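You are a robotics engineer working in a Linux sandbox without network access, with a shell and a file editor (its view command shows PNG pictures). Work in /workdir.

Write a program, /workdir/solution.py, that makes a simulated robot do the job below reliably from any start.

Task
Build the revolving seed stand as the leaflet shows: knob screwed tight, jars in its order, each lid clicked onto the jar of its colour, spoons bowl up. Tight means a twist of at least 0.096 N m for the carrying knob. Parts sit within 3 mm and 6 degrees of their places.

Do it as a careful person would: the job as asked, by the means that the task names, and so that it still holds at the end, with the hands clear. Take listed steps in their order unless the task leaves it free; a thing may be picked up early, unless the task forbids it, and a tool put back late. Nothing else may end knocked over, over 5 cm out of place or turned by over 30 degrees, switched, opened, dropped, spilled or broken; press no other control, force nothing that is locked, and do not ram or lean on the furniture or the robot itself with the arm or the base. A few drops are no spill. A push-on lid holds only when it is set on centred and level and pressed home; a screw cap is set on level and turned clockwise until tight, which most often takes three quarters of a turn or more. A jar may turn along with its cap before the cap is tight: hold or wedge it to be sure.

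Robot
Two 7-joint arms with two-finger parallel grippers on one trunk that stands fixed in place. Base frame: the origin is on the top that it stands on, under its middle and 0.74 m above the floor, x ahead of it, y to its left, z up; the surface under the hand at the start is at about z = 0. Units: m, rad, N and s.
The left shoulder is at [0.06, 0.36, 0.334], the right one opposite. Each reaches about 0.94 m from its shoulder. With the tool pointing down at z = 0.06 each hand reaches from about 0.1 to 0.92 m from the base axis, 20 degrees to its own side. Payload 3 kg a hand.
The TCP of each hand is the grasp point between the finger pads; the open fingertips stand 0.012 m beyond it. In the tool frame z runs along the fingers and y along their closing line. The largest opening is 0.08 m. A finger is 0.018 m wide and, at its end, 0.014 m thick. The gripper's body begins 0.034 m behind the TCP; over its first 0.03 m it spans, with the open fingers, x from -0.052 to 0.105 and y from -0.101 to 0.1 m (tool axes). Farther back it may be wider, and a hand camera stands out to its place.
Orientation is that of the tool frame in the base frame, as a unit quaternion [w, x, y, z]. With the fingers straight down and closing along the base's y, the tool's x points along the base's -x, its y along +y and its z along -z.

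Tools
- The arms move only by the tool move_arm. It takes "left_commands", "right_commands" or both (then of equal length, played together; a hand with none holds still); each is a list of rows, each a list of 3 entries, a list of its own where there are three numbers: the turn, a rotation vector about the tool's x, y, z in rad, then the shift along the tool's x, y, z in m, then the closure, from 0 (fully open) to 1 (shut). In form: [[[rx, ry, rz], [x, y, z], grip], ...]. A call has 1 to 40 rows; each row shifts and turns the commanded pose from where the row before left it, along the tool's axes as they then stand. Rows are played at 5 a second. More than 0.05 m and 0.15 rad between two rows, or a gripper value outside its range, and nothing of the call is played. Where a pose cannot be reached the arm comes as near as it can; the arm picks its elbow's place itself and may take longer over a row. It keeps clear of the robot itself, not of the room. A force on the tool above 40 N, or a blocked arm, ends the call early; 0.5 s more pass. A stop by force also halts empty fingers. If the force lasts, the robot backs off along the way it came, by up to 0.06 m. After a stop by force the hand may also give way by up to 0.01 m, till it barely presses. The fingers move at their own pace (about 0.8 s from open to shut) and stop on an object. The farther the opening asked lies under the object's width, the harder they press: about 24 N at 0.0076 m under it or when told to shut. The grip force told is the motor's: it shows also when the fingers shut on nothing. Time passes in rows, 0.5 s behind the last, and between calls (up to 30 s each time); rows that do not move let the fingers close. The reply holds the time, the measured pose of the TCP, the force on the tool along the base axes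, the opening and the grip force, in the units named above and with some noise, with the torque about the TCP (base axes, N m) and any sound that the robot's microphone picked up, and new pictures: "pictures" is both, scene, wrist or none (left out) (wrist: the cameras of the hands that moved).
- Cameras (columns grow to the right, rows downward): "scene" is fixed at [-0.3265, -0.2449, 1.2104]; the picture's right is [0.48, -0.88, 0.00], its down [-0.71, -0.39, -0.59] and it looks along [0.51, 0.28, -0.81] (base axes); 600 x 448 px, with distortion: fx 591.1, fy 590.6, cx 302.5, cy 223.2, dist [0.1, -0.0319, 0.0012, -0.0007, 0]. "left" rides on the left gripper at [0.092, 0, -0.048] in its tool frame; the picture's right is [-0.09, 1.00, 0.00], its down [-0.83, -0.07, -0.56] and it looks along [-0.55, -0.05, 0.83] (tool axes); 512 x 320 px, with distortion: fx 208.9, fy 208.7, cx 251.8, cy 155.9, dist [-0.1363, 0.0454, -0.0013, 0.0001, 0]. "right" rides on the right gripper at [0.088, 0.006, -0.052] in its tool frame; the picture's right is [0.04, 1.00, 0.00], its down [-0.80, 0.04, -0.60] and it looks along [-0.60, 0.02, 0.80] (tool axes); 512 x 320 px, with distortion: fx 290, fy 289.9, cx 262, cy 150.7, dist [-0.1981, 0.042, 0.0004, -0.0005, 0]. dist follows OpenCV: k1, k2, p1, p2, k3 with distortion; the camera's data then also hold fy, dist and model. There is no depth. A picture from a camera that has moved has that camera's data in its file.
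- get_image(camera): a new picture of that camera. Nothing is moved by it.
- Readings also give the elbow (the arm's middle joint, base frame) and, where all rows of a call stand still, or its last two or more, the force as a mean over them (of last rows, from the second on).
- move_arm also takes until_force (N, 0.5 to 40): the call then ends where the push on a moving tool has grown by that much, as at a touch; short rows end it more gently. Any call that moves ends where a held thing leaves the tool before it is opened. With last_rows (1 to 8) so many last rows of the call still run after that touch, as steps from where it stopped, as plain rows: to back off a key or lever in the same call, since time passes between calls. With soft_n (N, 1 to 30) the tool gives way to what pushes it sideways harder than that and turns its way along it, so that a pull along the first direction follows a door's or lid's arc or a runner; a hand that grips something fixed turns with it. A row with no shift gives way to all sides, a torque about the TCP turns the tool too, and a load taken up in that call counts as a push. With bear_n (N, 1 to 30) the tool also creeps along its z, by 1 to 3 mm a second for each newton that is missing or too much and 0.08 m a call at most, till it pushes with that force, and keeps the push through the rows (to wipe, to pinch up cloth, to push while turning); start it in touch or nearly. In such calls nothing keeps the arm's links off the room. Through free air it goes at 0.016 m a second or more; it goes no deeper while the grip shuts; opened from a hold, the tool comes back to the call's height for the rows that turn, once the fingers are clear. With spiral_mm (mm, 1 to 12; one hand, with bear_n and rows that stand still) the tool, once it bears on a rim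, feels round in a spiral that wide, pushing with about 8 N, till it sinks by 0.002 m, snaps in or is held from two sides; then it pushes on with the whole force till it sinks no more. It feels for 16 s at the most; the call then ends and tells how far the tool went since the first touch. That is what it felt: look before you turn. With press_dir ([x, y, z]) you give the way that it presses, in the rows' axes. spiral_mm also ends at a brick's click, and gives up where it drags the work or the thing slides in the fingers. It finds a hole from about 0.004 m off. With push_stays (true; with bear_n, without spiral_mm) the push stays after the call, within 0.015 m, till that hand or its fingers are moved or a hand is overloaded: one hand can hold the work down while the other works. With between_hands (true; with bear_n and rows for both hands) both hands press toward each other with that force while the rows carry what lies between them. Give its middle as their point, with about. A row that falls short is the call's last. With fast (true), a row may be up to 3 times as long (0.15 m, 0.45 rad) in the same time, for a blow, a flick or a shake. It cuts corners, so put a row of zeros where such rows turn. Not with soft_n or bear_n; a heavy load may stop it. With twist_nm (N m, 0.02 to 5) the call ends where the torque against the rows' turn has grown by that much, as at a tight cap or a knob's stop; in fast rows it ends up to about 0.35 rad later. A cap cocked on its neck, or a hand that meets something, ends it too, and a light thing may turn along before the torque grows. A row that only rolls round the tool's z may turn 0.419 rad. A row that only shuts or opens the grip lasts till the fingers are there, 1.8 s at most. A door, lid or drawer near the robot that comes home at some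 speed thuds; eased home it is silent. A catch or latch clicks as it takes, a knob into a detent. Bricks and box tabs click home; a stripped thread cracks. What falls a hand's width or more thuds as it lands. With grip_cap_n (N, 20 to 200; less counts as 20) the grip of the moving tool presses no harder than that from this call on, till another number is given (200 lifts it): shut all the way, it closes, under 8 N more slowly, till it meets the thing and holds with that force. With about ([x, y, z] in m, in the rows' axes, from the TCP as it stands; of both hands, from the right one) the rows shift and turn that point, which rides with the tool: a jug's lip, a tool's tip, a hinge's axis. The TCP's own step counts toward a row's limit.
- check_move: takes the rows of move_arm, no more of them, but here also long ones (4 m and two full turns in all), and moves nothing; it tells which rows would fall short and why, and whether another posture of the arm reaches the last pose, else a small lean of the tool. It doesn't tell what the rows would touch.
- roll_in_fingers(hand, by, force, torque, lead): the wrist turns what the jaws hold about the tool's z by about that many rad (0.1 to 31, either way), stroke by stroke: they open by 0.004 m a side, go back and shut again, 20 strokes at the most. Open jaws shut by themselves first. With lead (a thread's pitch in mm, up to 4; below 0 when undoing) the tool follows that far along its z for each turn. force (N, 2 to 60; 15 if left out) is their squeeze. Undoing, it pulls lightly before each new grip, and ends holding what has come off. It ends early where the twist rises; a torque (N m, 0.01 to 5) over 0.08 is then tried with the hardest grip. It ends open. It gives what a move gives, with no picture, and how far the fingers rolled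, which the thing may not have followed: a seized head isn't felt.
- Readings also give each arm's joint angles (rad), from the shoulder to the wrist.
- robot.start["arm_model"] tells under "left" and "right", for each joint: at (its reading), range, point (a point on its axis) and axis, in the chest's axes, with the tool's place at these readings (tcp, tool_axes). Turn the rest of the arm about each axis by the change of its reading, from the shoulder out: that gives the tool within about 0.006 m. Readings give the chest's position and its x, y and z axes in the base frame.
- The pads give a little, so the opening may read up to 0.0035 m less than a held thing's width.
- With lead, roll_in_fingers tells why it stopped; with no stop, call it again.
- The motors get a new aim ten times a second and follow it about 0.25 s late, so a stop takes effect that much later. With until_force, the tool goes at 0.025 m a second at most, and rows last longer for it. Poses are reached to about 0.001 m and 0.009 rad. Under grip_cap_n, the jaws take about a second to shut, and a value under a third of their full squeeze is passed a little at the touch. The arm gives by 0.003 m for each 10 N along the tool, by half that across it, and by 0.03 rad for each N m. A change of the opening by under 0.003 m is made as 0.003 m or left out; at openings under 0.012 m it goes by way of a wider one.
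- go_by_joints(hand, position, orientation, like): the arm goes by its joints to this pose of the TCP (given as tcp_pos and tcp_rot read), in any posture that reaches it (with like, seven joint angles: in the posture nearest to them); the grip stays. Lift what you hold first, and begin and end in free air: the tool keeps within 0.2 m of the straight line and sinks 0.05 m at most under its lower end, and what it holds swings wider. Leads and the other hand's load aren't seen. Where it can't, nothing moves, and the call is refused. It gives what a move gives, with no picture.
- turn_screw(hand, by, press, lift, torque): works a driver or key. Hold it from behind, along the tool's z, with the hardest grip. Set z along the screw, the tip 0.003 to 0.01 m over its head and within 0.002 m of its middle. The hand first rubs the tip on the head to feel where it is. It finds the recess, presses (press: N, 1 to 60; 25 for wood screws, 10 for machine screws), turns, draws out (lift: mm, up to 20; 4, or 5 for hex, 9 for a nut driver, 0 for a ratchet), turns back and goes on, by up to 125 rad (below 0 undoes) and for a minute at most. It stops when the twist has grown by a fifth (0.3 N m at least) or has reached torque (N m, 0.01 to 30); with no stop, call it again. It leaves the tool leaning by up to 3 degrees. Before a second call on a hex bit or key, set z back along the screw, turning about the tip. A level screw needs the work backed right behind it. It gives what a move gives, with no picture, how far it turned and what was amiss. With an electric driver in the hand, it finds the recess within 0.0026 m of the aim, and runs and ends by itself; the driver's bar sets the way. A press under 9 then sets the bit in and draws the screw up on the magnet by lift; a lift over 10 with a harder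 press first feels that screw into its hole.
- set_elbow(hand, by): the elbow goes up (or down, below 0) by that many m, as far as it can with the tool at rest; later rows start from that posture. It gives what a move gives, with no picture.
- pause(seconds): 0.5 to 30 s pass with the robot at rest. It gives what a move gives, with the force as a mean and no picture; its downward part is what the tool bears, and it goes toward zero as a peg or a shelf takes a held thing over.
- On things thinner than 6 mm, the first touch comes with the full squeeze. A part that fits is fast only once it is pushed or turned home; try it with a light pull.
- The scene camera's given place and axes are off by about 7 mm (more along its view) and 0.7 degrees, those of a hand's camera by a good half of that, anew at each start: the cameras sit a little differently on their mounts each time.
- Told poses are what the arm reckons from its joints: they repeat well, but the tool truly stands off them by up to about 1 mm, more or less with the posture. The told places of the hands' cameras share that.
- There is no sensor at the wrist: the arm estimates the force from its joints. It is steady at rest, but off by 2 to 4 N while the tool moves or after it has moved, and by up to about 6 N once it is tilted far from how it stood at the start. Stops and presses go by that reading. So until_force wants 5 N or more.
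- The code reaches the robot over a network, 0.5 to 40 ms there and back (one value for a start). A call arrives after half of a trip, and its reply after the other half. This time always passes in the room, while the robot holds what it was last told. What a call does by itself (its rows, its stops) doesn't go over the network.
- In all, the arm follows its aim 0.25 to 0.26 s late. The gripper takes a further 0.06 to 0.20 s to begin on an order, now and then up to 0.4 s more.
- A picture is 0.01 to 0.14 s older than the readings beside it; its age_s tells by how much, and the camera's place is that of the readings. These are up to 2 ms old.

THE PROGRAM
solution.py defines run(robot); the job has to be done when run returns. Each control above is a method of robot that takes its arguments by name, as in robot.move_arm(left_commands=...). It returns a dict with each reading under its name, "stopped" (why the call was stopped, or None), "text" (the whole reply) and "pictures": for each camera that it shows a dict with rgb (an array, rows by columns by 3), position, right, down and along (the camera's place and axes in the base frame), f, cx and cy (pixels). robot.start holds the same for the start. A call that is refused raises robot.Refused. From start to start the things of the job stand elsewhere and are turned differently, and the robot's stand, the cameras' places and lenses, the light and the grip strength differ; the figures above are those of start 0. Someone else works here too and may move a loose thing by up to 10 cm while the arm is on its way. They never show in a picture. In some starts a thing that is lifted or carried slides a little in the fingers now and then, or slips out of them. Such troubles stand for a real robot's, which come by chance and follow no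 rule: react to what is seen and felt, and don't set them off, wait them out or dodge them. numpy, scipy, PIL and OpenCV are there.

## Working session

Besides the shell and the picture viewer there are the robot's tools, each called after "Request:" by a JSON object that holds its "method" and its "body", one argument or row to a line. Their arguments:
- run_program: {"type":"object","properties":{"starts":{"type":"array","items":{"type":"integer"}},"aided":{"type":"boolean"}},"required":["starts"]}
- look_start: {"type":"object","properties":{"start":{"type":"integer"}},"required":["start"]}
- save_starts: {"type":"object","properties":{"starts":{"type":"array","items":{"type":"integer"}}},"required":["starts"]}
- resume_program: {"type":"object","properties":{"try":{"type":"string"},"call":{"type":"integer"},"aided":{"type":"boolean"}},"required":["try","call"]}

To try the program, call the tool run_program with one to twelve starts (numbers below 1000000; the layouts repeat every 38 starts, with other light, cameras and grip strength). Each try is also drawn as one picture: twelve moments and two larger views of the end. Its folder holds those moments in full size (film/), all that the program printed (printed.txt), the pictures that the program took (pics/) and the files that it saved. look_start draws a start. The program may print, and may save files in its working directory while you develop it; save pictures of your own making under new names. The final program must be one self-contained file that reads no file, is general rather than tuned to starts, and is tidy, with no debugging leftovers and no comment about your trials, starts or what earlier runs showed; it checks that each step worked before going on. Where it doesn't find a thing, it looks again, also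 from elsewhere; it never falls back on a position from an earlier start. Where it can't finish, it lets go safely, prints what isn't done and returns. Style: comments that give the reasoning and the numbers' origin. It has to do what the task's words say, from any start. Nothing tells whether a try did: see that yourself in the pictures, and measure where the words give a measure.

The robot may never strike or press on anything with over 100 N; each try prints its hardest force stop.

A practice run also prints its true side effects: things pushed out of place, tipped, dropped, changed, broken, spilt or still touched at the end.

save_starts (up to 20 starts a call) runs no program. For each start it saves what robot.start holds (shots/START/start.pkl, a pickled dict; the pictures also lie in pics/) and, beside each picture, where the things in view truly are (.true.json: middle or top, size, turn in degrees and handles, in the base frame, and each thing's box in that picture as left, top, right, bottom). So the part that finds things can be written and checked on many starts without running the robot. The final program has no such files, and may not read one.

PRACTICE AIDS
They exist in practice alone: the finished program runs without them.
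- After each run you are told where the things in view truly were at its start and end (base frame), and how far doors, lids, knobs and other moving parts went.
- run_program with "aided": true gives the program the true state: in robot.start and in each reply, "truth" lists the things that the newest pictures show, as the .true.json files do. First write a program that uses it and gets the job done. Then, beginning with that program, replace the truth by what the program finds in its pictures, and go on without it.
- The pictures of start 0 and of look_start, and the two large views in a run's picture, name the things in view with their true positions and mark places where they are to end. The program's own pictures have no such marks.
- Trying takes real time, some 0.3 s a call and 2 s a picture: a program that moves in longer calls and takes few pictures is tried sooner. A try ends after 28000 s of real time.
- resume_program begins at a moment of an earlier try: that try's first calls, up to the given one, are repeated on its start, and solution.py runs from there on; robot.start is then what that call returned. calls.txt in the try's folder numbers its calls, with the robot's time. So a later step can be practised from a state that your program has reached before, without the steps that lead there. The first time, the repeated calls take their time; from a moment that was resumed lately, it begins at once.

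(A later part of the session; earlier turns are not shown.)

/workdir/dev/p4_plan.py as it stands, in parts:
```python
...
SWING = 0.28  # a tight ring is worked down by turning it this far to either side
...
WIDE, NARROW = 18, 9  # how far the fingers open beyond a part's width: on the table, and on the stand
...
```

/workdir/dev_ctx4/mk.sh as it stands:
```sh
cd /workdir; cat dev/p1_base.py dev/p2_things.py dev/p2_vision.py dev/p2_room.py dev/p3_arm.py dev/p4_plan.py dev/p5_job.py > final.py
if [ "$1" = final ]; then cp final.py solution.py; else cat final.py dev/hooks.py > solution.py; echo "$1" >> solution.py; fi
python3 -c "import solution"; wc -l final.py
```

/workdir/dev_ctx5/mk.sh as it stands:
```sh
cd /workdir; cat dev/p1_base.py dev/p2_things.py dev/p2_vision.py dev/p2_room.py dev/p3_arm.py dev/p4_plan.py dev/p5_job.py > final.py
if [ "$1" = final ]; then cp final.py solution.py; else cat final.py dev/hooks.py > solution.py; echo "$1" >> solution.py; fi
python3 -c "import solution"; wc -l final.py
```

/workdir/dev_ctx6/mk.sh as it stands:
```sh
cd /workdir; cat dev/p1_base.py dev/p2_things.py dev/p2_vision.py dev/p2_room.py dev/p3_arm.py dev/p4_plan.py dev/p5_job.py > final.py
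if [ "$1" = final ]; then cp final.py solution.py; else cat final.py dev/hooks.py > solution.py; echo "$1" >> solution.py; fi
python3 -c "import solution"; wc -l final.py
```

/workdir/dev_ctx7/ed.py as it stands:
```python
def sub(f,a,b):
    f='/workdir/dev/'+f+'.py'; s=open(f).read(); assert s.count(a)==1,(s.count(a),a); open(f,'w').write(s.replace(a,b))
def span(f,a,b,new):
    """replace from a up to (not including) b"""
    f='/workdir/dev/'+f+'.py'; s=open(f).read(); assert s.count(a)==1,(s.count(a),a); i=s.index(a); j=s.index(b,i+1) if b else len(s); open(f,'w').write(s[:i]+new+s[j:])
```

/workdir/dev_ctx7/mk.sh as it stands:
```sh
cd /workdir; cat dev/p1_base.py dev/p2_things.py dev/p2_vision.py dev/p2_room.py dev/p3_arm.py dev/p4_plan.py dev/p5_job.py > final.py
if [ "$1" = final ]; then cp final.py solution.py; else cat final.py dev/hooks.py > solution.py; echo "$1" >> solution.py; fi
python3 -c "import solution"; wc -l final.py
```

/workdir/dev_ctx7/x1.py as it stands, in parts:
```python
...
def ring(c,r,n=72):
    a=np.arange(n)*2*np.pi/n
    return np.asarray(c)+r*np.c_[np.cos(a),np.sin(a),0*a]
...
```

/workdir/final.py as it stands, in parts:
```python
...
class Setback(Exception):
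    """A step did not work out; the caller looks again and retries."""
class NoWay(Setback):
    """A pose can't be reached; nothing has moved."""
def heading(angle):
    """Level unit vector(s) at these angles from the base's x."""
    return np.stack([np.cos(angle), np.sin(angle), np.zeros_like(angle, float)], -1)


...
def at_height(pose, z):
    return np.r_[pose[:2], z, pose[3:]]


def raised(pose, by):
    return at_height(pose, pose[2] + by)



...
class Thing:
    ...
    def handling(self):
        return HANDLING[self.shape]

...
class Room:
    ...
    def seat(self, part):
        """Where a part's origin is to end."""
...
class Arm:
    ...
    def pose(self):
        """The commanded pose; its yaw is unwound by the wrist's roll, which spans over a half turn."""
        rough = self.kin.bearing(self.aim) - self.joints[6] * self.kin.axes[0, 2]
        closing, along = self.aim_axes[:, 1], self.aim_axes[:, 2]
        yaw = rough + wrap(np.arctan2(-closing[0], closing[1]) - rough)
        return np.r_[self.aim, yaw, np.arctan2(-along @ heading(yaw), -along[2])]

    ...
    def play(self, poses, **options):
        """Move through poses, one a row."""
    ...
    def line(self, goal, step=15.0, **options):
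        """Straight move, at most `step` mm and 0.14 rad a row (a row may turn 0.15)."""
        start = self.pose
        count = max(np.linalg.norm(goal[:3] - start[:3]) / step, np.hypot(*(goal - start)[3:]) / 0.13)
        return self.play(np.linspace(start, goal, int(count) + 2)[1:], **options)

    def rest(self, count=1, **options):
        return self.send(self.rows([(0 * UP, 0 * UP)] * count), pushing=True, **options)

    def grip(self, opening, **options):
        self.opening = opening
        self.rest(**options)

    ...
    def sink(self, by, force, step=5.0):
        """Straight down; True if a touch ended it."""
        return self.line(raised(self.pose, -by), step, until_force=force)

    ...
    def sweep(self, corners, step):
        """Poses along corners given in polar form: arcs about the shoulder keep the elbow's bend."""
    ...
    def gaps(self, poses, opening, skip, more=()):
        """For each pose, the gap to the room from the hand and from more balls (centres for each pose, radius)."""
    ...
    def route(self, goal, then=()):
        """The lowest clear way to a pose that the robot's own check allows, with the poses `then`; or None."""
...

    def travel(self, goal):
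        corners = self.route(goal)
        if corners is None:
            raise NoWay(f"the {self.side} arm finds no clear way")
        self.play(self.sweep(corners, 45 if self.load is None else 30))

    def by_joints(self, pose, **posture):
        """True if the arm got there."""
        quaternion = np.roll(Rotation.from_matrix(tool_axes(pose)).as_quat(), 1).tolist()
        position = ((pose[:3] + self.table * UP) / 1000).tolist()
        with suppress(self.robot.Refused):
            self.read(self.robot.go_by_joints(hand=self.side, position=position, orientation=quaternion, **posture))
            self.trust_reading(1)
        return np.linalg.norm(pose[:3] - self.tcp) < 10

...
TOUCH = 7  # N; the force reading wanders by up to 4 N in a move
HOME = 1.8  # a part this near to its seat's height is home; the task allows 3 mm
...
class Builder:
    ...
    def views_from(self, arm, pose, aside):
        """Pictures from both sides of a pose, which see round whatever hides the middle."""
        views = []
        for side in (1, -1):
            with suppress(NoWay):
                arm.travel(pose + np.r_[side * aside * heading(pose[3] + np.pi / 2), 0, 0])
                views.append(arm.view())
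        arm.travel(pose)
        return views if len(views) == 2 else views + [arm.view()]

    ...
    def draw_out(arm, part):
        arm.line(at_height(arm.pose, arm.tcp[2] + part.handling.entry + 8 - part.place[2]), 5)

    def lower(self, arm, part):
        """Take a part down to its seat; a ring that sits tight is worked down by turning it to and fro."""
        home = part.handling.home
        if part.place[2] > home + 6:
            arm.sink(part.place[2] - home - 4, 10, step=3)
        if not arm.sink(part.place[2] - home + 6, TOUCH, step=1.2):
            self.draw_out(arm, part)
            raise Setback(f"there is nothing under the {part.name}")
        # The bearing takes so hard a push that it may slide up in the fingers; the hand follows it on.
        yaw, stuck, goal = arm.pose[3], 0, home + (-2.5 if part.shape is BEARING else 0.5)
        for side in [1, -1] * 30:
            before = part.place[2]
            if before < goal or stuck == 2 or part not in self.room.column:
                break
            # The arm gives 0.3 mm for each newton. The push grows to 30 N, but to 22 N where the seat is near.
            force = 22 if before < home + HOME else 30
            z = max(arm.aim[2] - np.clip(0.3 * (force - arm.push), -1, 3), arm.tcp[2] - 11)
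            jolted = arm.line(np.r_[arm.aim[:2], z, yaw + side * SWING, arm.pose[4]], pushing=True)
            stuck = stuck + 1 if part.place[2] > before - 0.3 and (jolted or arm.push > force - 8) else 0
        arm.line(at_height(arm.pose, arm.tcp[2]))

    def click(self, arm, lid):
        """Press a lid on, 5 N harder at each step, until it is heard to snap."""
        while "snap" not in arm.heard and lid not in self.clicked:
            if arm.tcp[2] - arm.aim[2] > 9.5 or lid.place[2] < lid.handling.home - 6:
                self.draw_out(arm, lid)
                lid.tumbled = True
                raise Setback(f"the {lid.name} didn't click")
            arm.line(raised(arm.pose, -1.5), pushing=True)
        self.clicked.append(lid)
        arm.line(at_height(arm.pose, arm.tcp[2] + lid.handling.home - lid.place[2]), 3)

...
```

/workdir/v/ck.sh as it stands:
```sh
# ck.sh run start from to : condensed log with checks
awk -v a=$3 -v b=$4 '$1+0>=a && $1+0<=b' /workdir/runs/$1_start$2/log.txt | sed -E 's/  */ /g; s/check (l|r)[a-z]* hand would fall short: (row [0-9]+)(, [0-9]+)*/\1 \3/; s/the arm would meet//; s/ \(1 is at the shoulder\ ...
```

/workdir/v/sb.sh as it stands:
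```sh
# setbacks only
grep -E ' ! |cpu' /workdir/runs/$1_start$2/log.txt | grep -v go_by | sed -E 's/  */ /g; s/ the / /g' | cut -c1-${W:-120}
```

```bash
cd /workdir && python3 - <<'E'
import sys; sys.path.insert(0,'/workdir/dev'); from ed import *
span('p3_arm','    def travel(self, goal):','    def by_joints','''    def travel(self, goal, margin=0):
        """Go to a pose, provided that the hand has more than this margin round it there."""
        roomy = self.gaps(goal[None], self.opening or self.width, [self.load])[0] > margin
        corners = roomy and self.route(goal)
        if not corners:
            raise NoWay(f"the {self.side} arm finds no clear way")
        poses = [self.pose, *self.sweep(corners, 45 if self.load is None else 30)]
        # A stop takes effect 0.25 s late. Sinking 9 mm a row, the hand meets an unseen thing with under 100 N.
        self.play(np.concatenate([np.linspace(a, b, 2 + int(max(a[2] - b[2], 0) / 9) * (b[2] < 220))[1:]
                                  for a, b in zip(poses, poses[1:])]))

''')
sub('p5_job','''heading(pose[3] + np.pi / 2), 0, 0])''','''heading(pose[3] + np.pi / 2), 0, 0], margin=8)''')
span('p5_job','    def lower(self, arm, part):','    def click(','''    def lower(self, arm, part):
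        """Take a part down to its seat."""
        home = part.handling.home
        if part.place[2] > home + 6:
            arm.sink(part.place[2] - home - 4, 10, step=3)
        if not arm.sink(part.place[2] - home + 6, TOUCH, step=1.2):
            self.draw_out(arm, part)
            raise Setback(f"there is nothing under the {part.name}")
        if part is self.room.bearing:
            # It takes so hard a push that it may slide up in the fingers, until their tips are down at the
            # foot, 2.5 mm lower than they should be. They then take it again, higher up.
            for _ in range(2):
                if self.work_down(arm, part, home - 2.5):
                    return
                arm.load = None
                arm.grip(arm.width + NARROW)
                arm.line(raised(arm.pose, 6))
                arm.grip(0)
                arm.load = part
                arm.rest()
        if part in self.room.column:
            self.work_down(arm, part, home + (-2.5 if part is self.room.bearing else 0.5))
        arm.line(at_height(arm.pose, arm.tcp[2]))

''')
E
grep -B2 -E "isn't home|left its place" runs/045_start{17,8,18,9,32}/log.txt | grep see_on_seat | sed -E 's/  */ /g; s/runs.045_//; s/.log.txt//' | cut -c1-130 | head -24;  for s in 9 16 18 32 35 11; do echo "-- $s"; W=90 sh v/sb.sh 045 $s | sed 's/ score.*//' | awk '{$2="";$3=""; k=$0; sub(/^ *[0-9]+/,"",k); if(k==p) printf " %s",$1; else printf "\n%s",$0; p=k}'; done
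```

```text
start17-1111 1118.0 < see_on_seat True 0.6 green lid[383.5 172.4 82.8]t1.3 err[-0.6 0.3 -2. ]T0
start17-1595 1548.0 < see_on_seat True 0.52 spoon 2[341. 183. 30.8]t0.5 err[ 1.1 -0.5 1.2]T0
start17-1595 1548.0 < see_on_seat True 0.53 spoon 3[415.7 128.4 54.7]t0.7 err[-0.8 -1. 25.1]T0
start17-1673 1662.3 < see_on_seat True 0.54 spoon 2[340.5 183.6 31.2]t0.0 err[ 0.6 -0.4 1.6]T0
start17-1673 1662.3 < see_on_seat True 0.52 spoon 3[414.2 128.4 51.8]t0.7 err[-1.3 -1.1 22.2]T0
start17-1751 1774.5 < see_on_seat True 0.51 spoon 2[340.2 183.2 30.6]t0.5 err[ 0.4 -0.4 1. ]T0
start17-1751 1774.5 < see_on_seat True 0.59 spoon 3[415.6 128.7 54.2]t0.6 err[-0.8 -1.7 24.6]T0
start17-1833 1890.0 < see_on_seat True 0.54 spoon 2[340.7 183.4 30.6]t0.7 err[ 0.9 -0.1 1. ]T0
start17-1833 1890.0 < see_on_seat True 0.53 spoon 3[416.2 128.8 54.8]t0.4 err[-0.2 -1.3 25.2]T0
start17-1911 2002.4 < see_on_seat True 0.56 spoon 2[341.1 184.8 30.8]t0.5 err[1.1 0.3 1.2]T0
start17-1911 2002.4 < see_on_seat True 0.53 spoon 3[415.8 128.3 51.9]t0.2 err[-0.2 -1.8 22.3]T0
start17-1989 2119.6 < see_on_seat True 0.56 spoon 2[341.3 185.9 30.6]t0.9 err[1.3 1.1 1. ]T0
start17-1989 2119.6 < see_on_seat True 0.52 spoon 3[416.3 128.6 50.3]t0.4 err[ 0.2 -0.7 20.7]T0
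start17-2067 2236.5 < see_on_seat True 0.52 spoon 2[340.8 183.7 30. ]t0.5 err[1.1 0.1 0.4]T0
start17-2067 2236.5 < see_on_seat True 0.55 spoon 3[416.1 127.9 54.5]t1.1 err[ 0.2 -0.8 24.9]T0
start8- 165 180.0 < see_on_seat True 0.82 bearing[344.9 78. 22.6]t3.0 err[-0.4 0.1 1. ]T2
start8-2342 2358.6 < see_on_seat True 0.31 spoon 2[449.4 -30.1 47.8]t1.4 err[-1.8 1.1 18.2]T0
start18-2418 2546.0 < see_on_seat True 0.31 spoon 1[ 233.2 -148.7 46.9]t1.3 err[ 0.9 0.4 17. ]T4
start9-3970 3676.0 < see_on_seat True 0.71 yellow lid[ 303.8 -116.4 84.8]t0.7 err[-1.2 0.5 0.7]T0
start9-3970 3676.0 < see_on_seat True 0.5 spoon 1[ 320.7 -160.4 32.1]t1.6 err[1.3 2.1 2. ]T4
start32-2908 2109.8 < see_on_seat True 0.56 yellow lid[361.7 126.3 83.9]t1.4 err[-0.4 0.2 0.1]T0
start32-2908 2109.8 < see_on_seat True 0.65 spoon 1[315.4 110.4 31. ]t0.1 err[-0.5 3.3 1.2]T2
start32-2970 2194.6 < see_on_seat True 0.37 spoon 1[317.2 107.9 56.9]t0.7 err[-0.8 0.3 27.4]T0
-- 9

96   set_down pink lid slipped out of fingers
363   set_down yellow lid slipped out of fingers
470   set_down bearing slipped out of fingers
617   approach bearing slipped out of fingers
1666   see_part pink lid isn't where it was 1873
2115   set_down right arm stopped in row 5 (right hand): arm was blocked (forearm o
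2268   set_down right arm stopped in row 2 (right hand): arm was blocked (forearm o
2571   approach pink lid slipped out of fingers
3293   start spoon 2 didn't go in
3482   approach left arm finds no clear way
3649   start spoon 3 didn't go in 3807
3970   inspect spoon 1 has left its place
4050   cpu 829-- 16

378   drive_home sleeve isn't seen on stand
469   take fingers missed sleeve
520   advance no hand can go on with sleeve
628   see_part sleeve isn't where it was
679   advance no hand can go on with sleeve
851   see_part sleeve isn't where it was
909   advance no hand can go on with sleeve
1011   see_part sleeve isn't where it was 1115 1228 1335 1440 1544
1952   take fingers missed sleeve
2077   approach sleeve slipped out of fingers
2379   start sleeve met something over its seat
2390   cpu 336-- 18

795   see_part green jar isn't where it was
1316   click green lid didn't click 1486 1623
1872   start left arm out of reach
2149   see_part spoon 1 isn't where it was 2227 2305
2418   drive_home spoon 1 isn't home
2805   start left arm out of reach
2810   set_down left arm finds no clear way
2851   carry_stand left arm out of reach
3061   cpu 598-- 32

202   approach bearing slipped out of fingers
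1746   take left arm out of reach
2283   approach pink lid slipped out of fingers
2908   inspect spoon 1 has left its place
2970   drive_home spoon 1 isn't home
3047   cpu 628-- 35

486   drag right arm out of reach
1917   cpu 175-- 11

896   take fingers missed green jar
1738   cpu 184
```

```bash
cd /workdir && python3 - <<'E'
import sys; sys.path.insert(0,'/workdir/dev'); from ed import *
span('p5_job','        if part is self.room.bearing:\n','    def click(','''        if part is self.room.bearing:
            # It takes so hard a push that it may slide up in the fingers, until their tips are down at the
            # foot, 2.5 mm lower than they should be. They then take it again, higher up.
            for again in (True, True, False):
                if self.work_down(arm, part, home - 2.5) or not again:
                    break
                arm.grip(arm.width + NARROW)
                arm.line(raised(arm.pose, 6))
                arm.grip(0)
        elif part in self.room.column:
            self.work_down(arm, part, home + 0.5)

    @staticmethod
    def work_down(arm, ring, goal):
        """Push a tight ring down to a height, turning it to and fro; True if it stops short of that."""
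        yaw, stuck = arm.pose[3], 0
        for side in [1, -1] * 30:
            before = ring.place[2]
            if before < goal or stuck == 2:
                break
            # The arm gives 0.3 mm for each newton. The push grows to 30 N, but to 22 N where the seat is near.
            force = 22 if before < ring.handling.home + HOME else 30
            z = max(arm.aim[2] - np.clip(0.3 * (force - arm.push), -1, 3), arm.tcp[2] - 11)
            jolted = arm.line(np.r_[arm.aim[:2], z, yaw + side * SWING, arm.pose[4]], pushing=True)
            stuck = stuck + 1 if ring.place[2] > before - 0.3 and (jolted or arm.push > force - 8) else 0
        arm.line(np.r_[arm.aim[:2], arm.tcp[2], yaw, arm.pose[4]], pushing=True)
        return stuck == 2

''')
E
sh dev/mk.sh ""; cat v/show.py | cut -c1-240; sh v/ck.sh 045 17 250 266 | cut -c1-110; grep -B30 -m1 'left its place' runs/045_start17/log.txt | grep pic
```

```text
2031 final.py
# show.py run start i j k ... -> /tmp/s.png with believed outlines
exec(open('/workdir/v/off.py').read())
def load(run,st): return pickle.load(open(f'/workdir/runs/{run}_start{st}/log.pkl','rb'))
def state(L,i,j=None):
    j=min(i+2,len(L)-1) if j is None else j
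    R=Room(); R.shoulders=SH; p=L[j]
    for t in R.parts+[R.leaflet,R.wall,R.block]: t.place,t.axes=p['things'][t.name]
    R.built=[t for t in R.parts if t.name in p['built']]; R.clockwise=True
    return R
def view(L,i,j=None):
    p=L[i]; q=p if j is None else L[j]; a=FA(p['hand'],q['table']); a.mount=q['mount']; return views_of([p],{p['hand']:a})[0]
if __name__=='__main__' and len(sys.argv)>3 and sys.argv[0].endswith('show.py'):
    L=load(*sys.argv[1:3]); ims=[]
    for s in sys.argv[3:]:
        i=int(s.split(':')[0]); R=state(L,i,int(s.split(':')[1]) if ':' in s else i)
        im=draw(view(L,i),R.solids(),2,R.screens).copy(); cv2.putText(im,s,(10,30),0,1,(0,255,0),2); ims.append(im)
    cv2.imwrite('/tmp/s.png',mont(ims,2 if len(ims)<5 else 3,.85 if len(ims)<5 else .6))
 250 330.4 . l 1 [157.5 500.9 15.7] F [-1. -2. 1.] M -0.12 w 23.2 26.2 
 251 332.1 . l 6 [157.7 500.7 50.6] F [-1. -1. -2.] M -0.13 w 23.2 26.1 
 251 332.1 > see_load [-13.27 -0. 14.33] [ 0.66 0. -0.75]
 252 332.1 . pic 46
 252 332.1 < see_load 0.68 [-12.55 0.06 15.2 ] [ 0.66 -0. -0.75] dish[157.1 500.7 34.7]t0.2 err[ 1.1 -0.4 -0.1
 254 338.3 . l 27 [360.1 135.8 119.1] F [ 1. -2. 1.] M -0.11 w 23.2 26.2 
 255 339.0 . l 1 {uf7} [362.6 136.4 118.5] F [-1. -2. -0.] M -0.26 w 23.2 26.0 
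 255 339.0 > see_load [-12.55 0.06 15.2 ] [ 0.66 -0. -0.75]
 256 339.0 . pic 47
 256 339.0 < see_load 0.64 [-12.71 -0.11 14.87] [ 0.66 0. -0.75] dish[362.3 136.3 102.7]t0.2 err[ 1.3 0.3 -0.1
 257 340.2 . l 2 {uf7} [362.2 135.9 110. ] F [ 0. -0. 1.] M -0.19 w 23.2 26.2 
 258 342.3 . l 8 {uf7} [362.9 136.3 99.9] F [ 0. -1. 1.] M -0.12 w 23.2 25.7 
 258 342.3 < start miss [ 0.4 0.1 57.7]
 259 346.4 . l 18 {uf10} [363.4 136. 46.2] F [-1. -1. 2.] M -0.19 w 23.2 25.9 
 260 348.1 . l 9 {uf7} [363.5 136. 43.9] F [ 0. -2. 2.] M -0.19 w 23.2 26.2 stopped in row 5 (left hand): touc
 261 349.5 . l 3 [363.7 135.8 44.1] F [ 1. -0. 0.] M -0.29 w 23.0 26.2 LIMIT 60 N 
 262 351.1 . l 5 [363.7 135.7 43.5] F [-2. -2. 7.] M -0.09 w 22.0 25.6 
 263 351.8 . l 5 [363.5 135.3 44.3] F [0. 0. 2.] M 0.05 w 22.0 26.3 LIMIT 46 N 
 264 352.5 . l 1 [363.6 135.1 44.1] F [-2. 1. 11.] M 0.07 w 22.0 25.8 
 265 354.0 . l 5 [364. 135.7 42. ] F [-4. -1. 16.] M -0.12 w 22.0 26.4 
 266 354.7 . l 1 [364. 135.8 42. ] F [-0. -1. 2.] M -0.06 w 22.0 26.0 
 266 354.7 < lower felt -0.2
1576 1521.7   . pic 168
1579 1523.0   . pic 169
1590 1545.4   . pic 170
1593 1546.7   . pic 171
```

```bash
cd /workdir && ls && wc -l dev/*.py && cp -r dev dev_ctx8 && cat dev/p5_job.py
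```

```text
dev
dev_ctx4
dev_ctx5
dev_ctx6
dev_ctx7
final.py
pics
runs
shots
solution.py
start0
v
     5 dev/ed.py
   111 dev/hooks.py
    67 dev/p1_base.py
   260 dev/p2_room.py
   212 dev/p2_things.py
   306 dev/p2_vision.py
   386 dev/p3_arm.py
   340 dev/p4_plan.py
   460 dev/p5_job.py
    20 dev/t_drag.py
    15 dev/t_flip.py
     7 dev/t_probe.py
    21 dev/t_probe2.py
    10 dev/t_probe3.py
    22 dev/t_probe4.py
    19 dev/t_survey.py
    38 dev/x0.py
   126 dev/x1.py
  2425 total


# ---------------------------------------------------------------------------------------------
# The job
# ---------------------------------------------------------------------------------------------

TOUCH = 7  # N; the force reading wanders by up to 4 N in a move
HOME = 1.8  # a part this near to its seat's height is home; the task allows 3 mm
PITCH = 1.25  # of the spindle's M8 thread
MOST_ATTEMPTS, MOST_STEPS = 16, 80


class Builder:
    def __init__(self, robot):
        self.room = Room()
        self.arms = [Arm(robot, side, self.room) for side in ("left", "right")]
        self.planner = Planner(self.room, self.arms)
        self.way = None  # the way of the part that is in hand
        self.clicked = []  # the lids that were heard to snap on
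        self.finished = False

    # -- looking ------------------------------------------------------------------------------

    def sweep_views(self, stations, radius=280):
        """Pictures from high up, with the hands drawn in; stations are (swing toward the middle, lean)."""
        views = []
        for arm, other in itertools.permutations(self.arms):
            other.park()
            arm.opening = 20  # nearly shut, the fingers hide least
            for swing, lean in stations:
                with suppress(NoWay):
                    arm.travel(arm.from_polar(radius, -swing * arm.outward, 380, 0, lean))
                    views.append(arm.view())
        return views

    def survey(self, attempt):
        """Find everything anew, from other places at each attempt, and from more if something is missing."""
        room, off, views = self.room, (0, 0.15, -0.15)[attempt % 3], []
        if room.leaflet.place is None:
            # Until the wall is known, the hands only rise, draw in and stay upright.
            for arm in self.arms:
                start = arm.polar(arm.pose)
                arm.play(arm.sweep([start, at_height(start, 390), np.r_[280, start[1], 390, start[3:]]], 40))
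            views += self.sweep_views([(0.8 + off, 0), (0.3 + off, 0), (-0.3, 0)])
            room.find_leaflet(views)
        for radius in (280, 450):
            upright = [(0.5 - off, 0.1), (-0.5, 0.3)] * (not views or radius > 280)
            views += self.sweep_views([(1.35 + off, 0.45), (0.75 + off, 0.45), (0.1 + off, 0.45), *upright], radius)
            if room.built:
                room.find_stand(views)
            room.find_all(views, [arm for arm in self.arms if not arm.calibrated])
            if room.solids() == room.parts:
                break

    def calibrate(self, arm):
        """Feel the table's height, then set the camera right on the foot and what lies about it."""
        room = self.room
        for spot in self.planner.free_spots(replace(room.sleeve, place=room.foot.place)):
            poses = arm.poses(at_height(spot, 12), ANY_YAW, 0)
            cost, pose = best_pose(arm, poses, arm.rate(poses, 20), ask=True)
            if np.isfinite(cost):
                break
        else:
            raise Setback("there is no bare spot at which to feel the table")
        arm.opening = 20
        arm.travel(hover(pose))
        if arm.sink(arm.aim[2] - pose[2] - 14, TOUCH) or not arm.sink(30, TOUCH, step=1.2):
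            raise Setback("the table isn't where it was seen")
        error = arm.tcp[2] - 12  # the fingertips stand 12 mm beyond the TCP
        arm.table, arm.aim = arm.table + error, arm.aim - error * UP
        arm.line(hover(pose))
        arm.opening, views = 80, []
        # An error of the mount turns with the hand, while the things stay: that tells them apart.
        for place, (yaw, z) in itertools.product((room.foot.place, spot),
                                                 ((-1.6, 170), (0, 230), (1.6, 170), (3.0, 200), (0, 150))):
            with suppress(NoWay):
                if len(views) < 5:
                    arm.travel(arm.poses(at_height(place, z), [arm.kin.bearing(place) + yaw], 0)[0])
                    views.append(arm.view())
        if len(views) < 3:
            raise Setback(f"the {arm.side} camera has too few views to be set right")
        column = [thing for thing in room.column if thing in room.built or thing is room.foot]
        groups = [column] + [[thing] for thing in room.solids([*room.built, room.foot, *room.spoons])]
        fit(groups, views, ON_TABLE, room.screens, [arm], reaches=(10, 8, 5, 3, 2, 1.5, 1.5))
        arm.calibrated = True

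    def views_from(self, arm, pose, aside):
        """Pictures from both sides of a pose, which see round whatever hides the middle."""
        views = []
        for side in (1, -1):
            with suppress(NoWay):
                arm.travel(pose + np.r_[side * aside * heading(pose[3] + np.pi / 2), 0, 0], margin=8)
                views.append(arm.view())
        arm.travel(pose)
        return views if len(views) == 2 else views + [arm.view()]

    def close_views(self, place, arms=()):
        arm, pose = self.planner.lookout(place, arms or self.arms)
        if not arm.calibrated:
            self.calibrate(arm)
        arm.opening = 80
        return self.views_from(arm, pose, 50)

    def see_stand(self, views):
        if self.room.see_stand(views) < SEEN:
            raise Setback("the stand isn't where it was")

    def see_tumbled(self, part):
        """Which face a small thing lies on shows only from close by."""
        with suppress(NoWay):
            views = self.close_views(raised(part.middle, 110))
            self.room.find(part, views, np.linalg.norm((TABLE - part.middle)[..., :2], axis=2) < 75)
        if part.place is None:
            raise Setback(f"the {part.name} isn't where it seemed to be")
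        part.tumbled = False

    def see_part(self, part, views):
        before = replace(part)
        turns = either_way(0.3, 0.05) if part.lying else either_way(part.shape.period / 2, 0.1)
        search([part], views, level_grid((0, 0), 9, 1.5), turns, self.room.screens, part.middle)
        fit([[part]], views, freedom_of(part), self.room.screens)
        if search([part], views, others=self.room.screens) < SEEN:
            part.become(before)
            part.tumbled = True
            raise Setback(f"the {part.name} isn't where it was")

    def see_load(self, arm):
        """Look how the part sits in the fingers now: about as it did, unless it has clearly slid or swung."""
        part, views, axes, found = arm.load, [arm.view()], turn(arm.pose[3] * UP), []
        others = [thing for thing in self.room.screens if thing is not part]
        for slide, swing, doubt in ((0, 0, 0), (8, 0, 0.1), (8, 0.5, 0.2)):
            trial = replace(part)
            search([trial], views, either_way(slide, 1, axes[:, 0])[:, None] + either_way(slide, 1),
                   either_way(swing, 0.04, axes[:, 1]), others, arm.tcp)
            fit([[Thing("grip", Shape(), arm.tcp, axes), trial]], views, SWUNG if part.shape is SPOON else IN_HAND,
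                others, reaches=(6, 4, 3, 2, 1.5))
            found.append((search([trial], views, others=others) - doubt, trial))
        agreement, trial = max(found, key=lambda sighting: sighting[0])
        if agreement > 0.2:
            part.become(trial)
            arm.hold(part)

    # -- taking and leaving -------------------------------------------------------------------

    def take(self, way):
        arm, part, self.way = way.arm, way.part, way
        arm.opening = min(way.width + way.spare, 80)
        before = replace(part)
        self.see_part(part, self.views_from(arm, hover(way.pick), 35))
        moved = part.place + part.axes @ before.local(way.pick[:3])
        way.pick[:3] = at_height(moved, max(moved[2], lowest_tcp(way.pick[4])) if before.propped else way.pick[2])
        way.pick[3] += wrap(part.yaw - before.yaw) * part.lying
        above = raised(way.pick, 4) if way.pick[2] < lowest_tcp(way.pick[4]) - 1 else way.pick
        arm.line(raised(hover(above), -8))
        if arm.sink(arm.aim[2] - above[2], TOUCH) and arm.tcp[2] > above[2] + 1.5:
            raise Setback(f"the hand met something on its way to the {part.name}")
        arm.settle(above[:3])
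        if above is not way.pick:  # the pads reach under the stem's middle only with the tips on the table
            arm.sink(10, TOUCH, step=1.2)
        arm.grip(0)
        if abs(arm.width - way.width) > 3:
            part.tumbled = True
            raise Setback(f"the fingers missed the {part.name}")
        if np.isfinite(way.upright):  # the pads have centred it and set it square to themselves
            closing, axis, pinched = arm.axes[:, 1], part.axes[:, 2], part.along(part.local(arm.tcp)[2])
            part.move(closing * (closing @ (arm.tcp - pinched)),
                      turn(np.cross(closing, axis) * (closing @ axis)), pinched)
        arm.hold(part)
        arm.heard = ""

    def lift(self, arm):
        arm.line(raised(arm.pose, 35), 6)
        self.see_load(arm)

    def let_go(self, arm, by):
        arm.load = None
        arm.grip(min(arm.width + by, 80))
        arm.line(hover(arm.pose), 12)

    def set_down(self, arm, pose):
        part = arm.load
        arm.travel(raised(pose, 35))
        arm.settle(raised(pose, 35)[:3])
        if not arm.sink(30, TOUCH):
            arm.sink(min(10, arm.aim[2] + 1.5 - lowest_tcp(pose[4])), TOUCH, step=1.5)
        self.let_go(arm, WIDE)
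        part.come_to_rest().tumbled = True

    def drag(self, way):
        arm, part = way.arm, way.part
        arm.opening = 1
        arm.travel(hover(way.pick))
        if not arm.sink(arm.aim[2] - way.pick[2] - 8, TOUCH) and not arm.sink(20, TOUCH, step=1.2):
            raise Setback(f"the fingers didn't meet the {part.name}")
        part.move(way.drop[:3] - way.pick[:3], np.eye(3), 0).tumbled = True
        arm.line(at_height(way.drop, arm.aim[2]), 4, pushing=True, bear_n=7, press_dir=arm.downward)
        arm.line(hover(arm.pose))

    def carry_stand(self, way):
        """Move the stand just clear of the table. Its 20 N draw the hand down by 6 of the 10 mm that it rises."""
        arm, room = way.arm, self.room
        arm.opening = way.width + WIDE
        self.see_stand(self.views_from(arm, hover(way.pick), 35))
        pick = np.r_[room.foot.place[:2], way.pick[2:]]
        arm.line(hover(pick))
        if arm.sink(arm.aim[2] - pick[2], TOUCH):
            raise Setback("the hand met something on its way to the stand")
        arm.grip(0)
        arm.line(raised(pick, 10), 3, pushing=True)
        arm.line(raised(way.drop, 10), 5, pushing=True)
        arm.line(way.drop, 2, pushing=True)
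        for part in room.built:
            part.move(way.drop[:3] - pick[:3], np.eye(3), 0)
        self.let_go(arm, WIDE)
        self.see_stand(self.views_from(arm, arm.pose, 35))

    # -- fitting ------------------------------------------------------------------------------

    def approach(self, way):
        """Carry a part to over its seat."""
        arm, part, room = way.arm, way.part, self.room
        top = max(thing.along(thing.shape.height)[2] for thing in room.built)
        above, seat = raised(way.drop, top + 12 - part.handling.home), room.seat(part)
        if not way.blind:
            self.see_stand(self.views_from(arm, above, 50))
        if apart(seat, room.seat(part)) > 6:
            cost, way.drop = self.planner.seating(arm, part, way.drop[4], arm.in_hand.place)
            if np.isinf(cost):
                raise Setback(f"the {part.name}'s seat has moved out of reach")
        arm.travel(at_height(way.drop, above[2]))

    def align(self, arm, part, mouth):
        """Hold a part upright, 3 mm over a point."""
        for gap in (12, 3):
            # Lean the hand by as much as the part has swung in the fingers.
            pose = arm.pose + np.r_[0, 0, 0, 0, np.cross(part.axes[:, 2], UP) @ arm.axes[:, 1]]
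            pose[:3] = mouth + gap * UP - tool_axes(pose) @ arm.in_hand.place
            if arm.line(pose, 5, until_force=TOUCH):
                raise Setback(f"the {part.name} met something over its seat")
            if gap > 3:
                self.see_load(arm)
        arm.settle(mouth + 3 * UP, arm.in_hand.place)

    def start(self, way):
        """Get a part well into its seat. If it lands on the rim, it feels round for the hole;
        a spoon would only swing in the fingers, so that is lifted and tried 2.5 mm aside instead."""
        arm, part, handling, spoon = way.arm, way.part, way.part.handling, way.part.shape is SPOON
        # A spoon beside its socket stands on the plate, 13 mm lower; a cocked jar gets about 6 mm in.
        well_in = handling.entry - (24 if spoon else 12 if part in self.room.jars else 1.5)
        for aside in [0, 0, *2.5 * AROUND[::8]][:8 if spoon else 3]:
            self.approach(way)
            self.align(arm, part, at_height(self.room.seat(part), handling.entry) + aside)
            arm.sink(part.place[2] - well_in + 4.5, TOUCH, step=1.2)
            if not spoon and part.place[2] > well_in:
                arm.rest(10, bear_n=7, spiral_mm=4, press_dir=arm.downward)
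            if part.place[2] < well_in and self.room.is_started(part):
                return
            self.draw_out(arm, part)
        raise Setback(f"the {part.name} didn't go in")

    @staticmethod
    def draw_out(arm, part):
        arm.line(at_height(arm.pose, arm.tcp[2] + part.handling.entry + 8 - part.place[2]), 5)

    def lower(self, arm, part):
        """Take a part down to its seat."""
        home = part.handling.home
        if part.place[2] > home + 6:
            arm.sink(part.place[2] - home - 4, 10, step=3)
        if not arm.sink(part.place[2] - home + 6, TOUCH, step=1.2):
            self.draw_out(arm, part)
            raise Setback(f"there is nothing under the {part.name}")
        if part is self.room.bearing:
            # It takes so hard a push that it may slide up in the fingers, until their tips are down at the
            # foot, 2.5 mm lower than they should be. They then take it again, higher up.
            for again in (True, True, False):
                if self.work_down(arm, part, home - 2.5) or not again:
                    break
                arm.grip(arm.width + NARROW)
                arm.line(raised(arm.pose, 6))
                arm.grip(0)
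        elif part in self.room.column:
            self.work_down(arm, part, home + 0.5)

    @staticmethod
    def work_down(arm, ring, goal):
        """Push a tight ring down to a height, turning it to and fro; True if it stops short of that."""
        yaw, stuck = arm.pose[3], 0
        for side in [1, -1] * 30:
            before = ring.place[2]
            if before < goal or stuck == 2:
                break
            # The arm gives 0.3 mm for each newton. The push grows to 30 N, but to 22 N where the seat is near.
            force = 22 if before < ring.handling.home + HOME else 30
            z = max(arm.aim[2] - np.clip(0.3 * (force - arm.push), -1, 3), arm.tcp[2] - 11)
            jolted = arm.line(np.r_[arm.aim[:2], z, yaw + side * SWING, arm.pose[4]], pushing=True)
            stuck = stuck + 1 if ring.place[2] > before - 0.3 and (jolted or arm.push > force - 8) else 0
        arm.line(np.r_[arm.aim[:2], arm.tcp[2], yaw, arm.pose[4]], pushing=True)
        return stuck == 2

    def click(self, arm, lid):
        """Press a lid on, 5 N harder at each step, until it is heard to snap."""
        while "snap" not in arm.heard and lid not in self.clicked:
            if arm.tcp[2] - arm.aim[2] > 9.5 or lid.place[2] < lid.handling.home - 6:
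                self.draw_out(arm, lid)
                lid.tumbled = True
                raise Setback(f"the {lid.name} didn't click")
            arm.line(raised(arm.pose, -1.5), pushing=True)
        self.clicked.append(lid)
        arm.line(at_height(arm.pose, arm.tcp[2] + lid.handling.home - lid.place[2]), 3)

    def screw(self, arm, knob):
        """Turn the knob down stroke by stroke, until it bears a twist well over the 0.096 N m asked.

        The torque reading drifts by about 0.1 N m while the arm moves, so the twist is taken at
        rest, as what the reading loses when the fingers open.
        """
        handling, yaw, proofs = knob.handling, arm.pose[3], 0
        to_go = knob.place[2] - handling.home
        arm.grip(0, grip_cap_n=20)  # the pads then slip before the thread is harmed
        for _ in range(34):  # the thread takes 6 turns; the rest is for it to catch
            goal = np.r_[arm.aim[:2], arm.tcp[2] - 1, yaw - STROKE, 0]
            if to_go > 4.5:  # it is pressed on until the thread has surely caught
                arm.line(goal, pushing=True, bear_n=8)
            elif arm.line(goal, pushing=True, twist_nm=0.2):
                arm.line(arm.pose - [0, 0, 0, 0.12, 0], pushing=True)
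            to_go = max(to_go - PITCH * (yaw - arm.pose[3]) / (2 * np.pi), 0)
            loaded, head = arm.twist, at_height(arm.tcp, handling.home + handling.grip + to_go)
            arm.load = None
            arm.grip(handling.width + NARROW)
            twist = abs(loaded - arm.twist)
            proofs = proofs + 1 if twist > 0.13 and to_go < 4.5 else 0
            knob.place = at_height(knob.place, handling.home + to_go)
            if proofs == 2:
                arm.rest(grip_cap_n=200)
                print(f"The knob is tight: it bore {twist:.2f} N m.")
                return
            arm.line(np.r_[head, yaw, 0])
            arm.settle(head)
            arm.grip(0)
            if abs(arm.width - handling.width) > 3:
                raise Setback("the knob has left the spindle")
            arm.hold(knob)
        raise Setback("the knob doesn't get tight")

    def drive_home(self, arm, part):
        room = self.room
        (self.screw if part is room.knob else self.click if part in room.lids else self.lower)(arm, part)
        self.let_go(arm, NARROW)
        views = self.close_views(at_height(room.seat(part), max(arm.aim[2], 140)), [arm])
        part.tumbled = not room.see_on_seat(part, views)
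        if part.tumbled:
            raise Setback(f"the {part.name} isn't seen on the stand")
        self.see_stand(views)
        if not room.is_home(part):
            raise Setback(f"the {part.name} isn't home")
        if part in room.column:
            part.place, part.axes = room.seat(part), turn(part.yaw * UP)
        room.built.append(part)

    # -- the steps ----------------------------------------------------------------------------

    def carry_out(self, ways):
        for way in ways:
            arm, part = way.arm, way.part
            if not arm.calibrated:
                self.calibrate(arm)
                return  # all places have shifted a little, so the step is planned anew
            if not way.twisted or arm.twist_over(way.pick) and (way := self.planner.to_any_spot(way)):
                break
            arm.park()
        else:
            raise Setback(f"no hand can go on with the {self.room.next_part.name}")
        if part in self.room.built or not way.width:
            (self.carry_stand if way.width else self.drag)(way)
            return
        # The dish and the plate hide the stand, and a spoon from the table turns the camera off it.
        way.blind = way.to_seat and (part.shape in (DISH, PLATE) or part.lying)
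        if way.blind:
            self.see_stand(self.close_views(self.room.foot.place + (165 if part.lying else 130) * UP, [arm]))
        self.take(way)
        if not way.to_seat:
            self.lift(arm)
            self.set_down(arm, way.drop)
            return
        if not self.room.is_started(part):
            self.lift(arm)
            self.start(way)
        self.drive_home(arm, part)

    def inspect(self):
        """A last look at what has been put into the stand; anything amiss is to be done again."""
        room = self.room
        views = self.close_views(room.foot.place + 170 * UP)
        self.see_stand(views)
        for part in room.lids + room.spoons:
            if not (room.see_on_seat(part, views) and room.is_home(part)):
                room.built.remove(part)
                raise Setback(f"the {part.name} has left its place")
        self.finished = True

    def advance(self):
        """Do the next thing that the leaflet's next step needs."""
        room, planner, part = self.room, self.planner, self.room.next_part
        for arm in self.arms:
            arm.park()
        if part is None:
            self.inspect()
        elif part.place is None:
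            raise Setback(f"the {part.name} wasn't found")
        elif tumbled := [other for other in room.solids(room.built) if other.tumbled and not room.is_started(other)]:
            self.see_tumbled(tumbled[0])
        elif part is not room.foot:
            self.carry_out(planner.in_seat(part) if room.is_started(part) else planner.ways(part))
        elif not planner.site_is_good():
            self.carry_out(planner.ways(part, next_up=False))
        elif crowding := [other for other in room.parts[3:] if planner.is_in_the_way(other)]:
            self.carry_out(planner.ways(crowding[0], next_up=False))
        else:
            room.built.append(part)

    def withdraw(self):
        """Empty the hands safely and lift them."""
        for arm in self.arms:
            if arm.load is not None and not self.room.is_started(arm.load):
                with suppress(Setback):
                    arm.line(raised(arm.pose, 30), 6)
                    self.set_down(arm, self.way.pick)
            if arm.opening == 0:
                self.let_go(arm, NARROW)
            if arm.twisted:
                arm.park()
            elif arm.aim[2] < 180 and arm.pose[4] <= STEEP:
                with suppress(Setback):
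                    arm.line(at_height(arm.pose, 180))
            arm.opening = 80

    def build(self, troubles):
        steps = iter(range(MOST_STEPS, 0, -1))
        for attempt in range(MOST_ATTEMPTS):
            try:
                self.withdraw()
                self.survey(attempt)
                while not self.finished and next(steps, 0):
                    self.advance()
                return
            except troubles as trouble:
                print(f"Setback: {trouble}.")


def run(robot):
    # A reckoning that a hidden or missing thing upsets is met like any setback: by looking again.
    troubles = (Setback, robot.Refused, ValueError, TypeError, LookupError, cv2.error)
    builder = Builder(robot)
    builder.build(troubles)
    for last_move in (builder.withdraw, *(arm.park for arm in builder.arms)):
        with suppress(*troubles):
            last_move()
    left = [part.name for part in builder.room.parts if part not in builder.room.built]
    print("Not done: " + ", ".join(left) if left else "The stand is built.")
```

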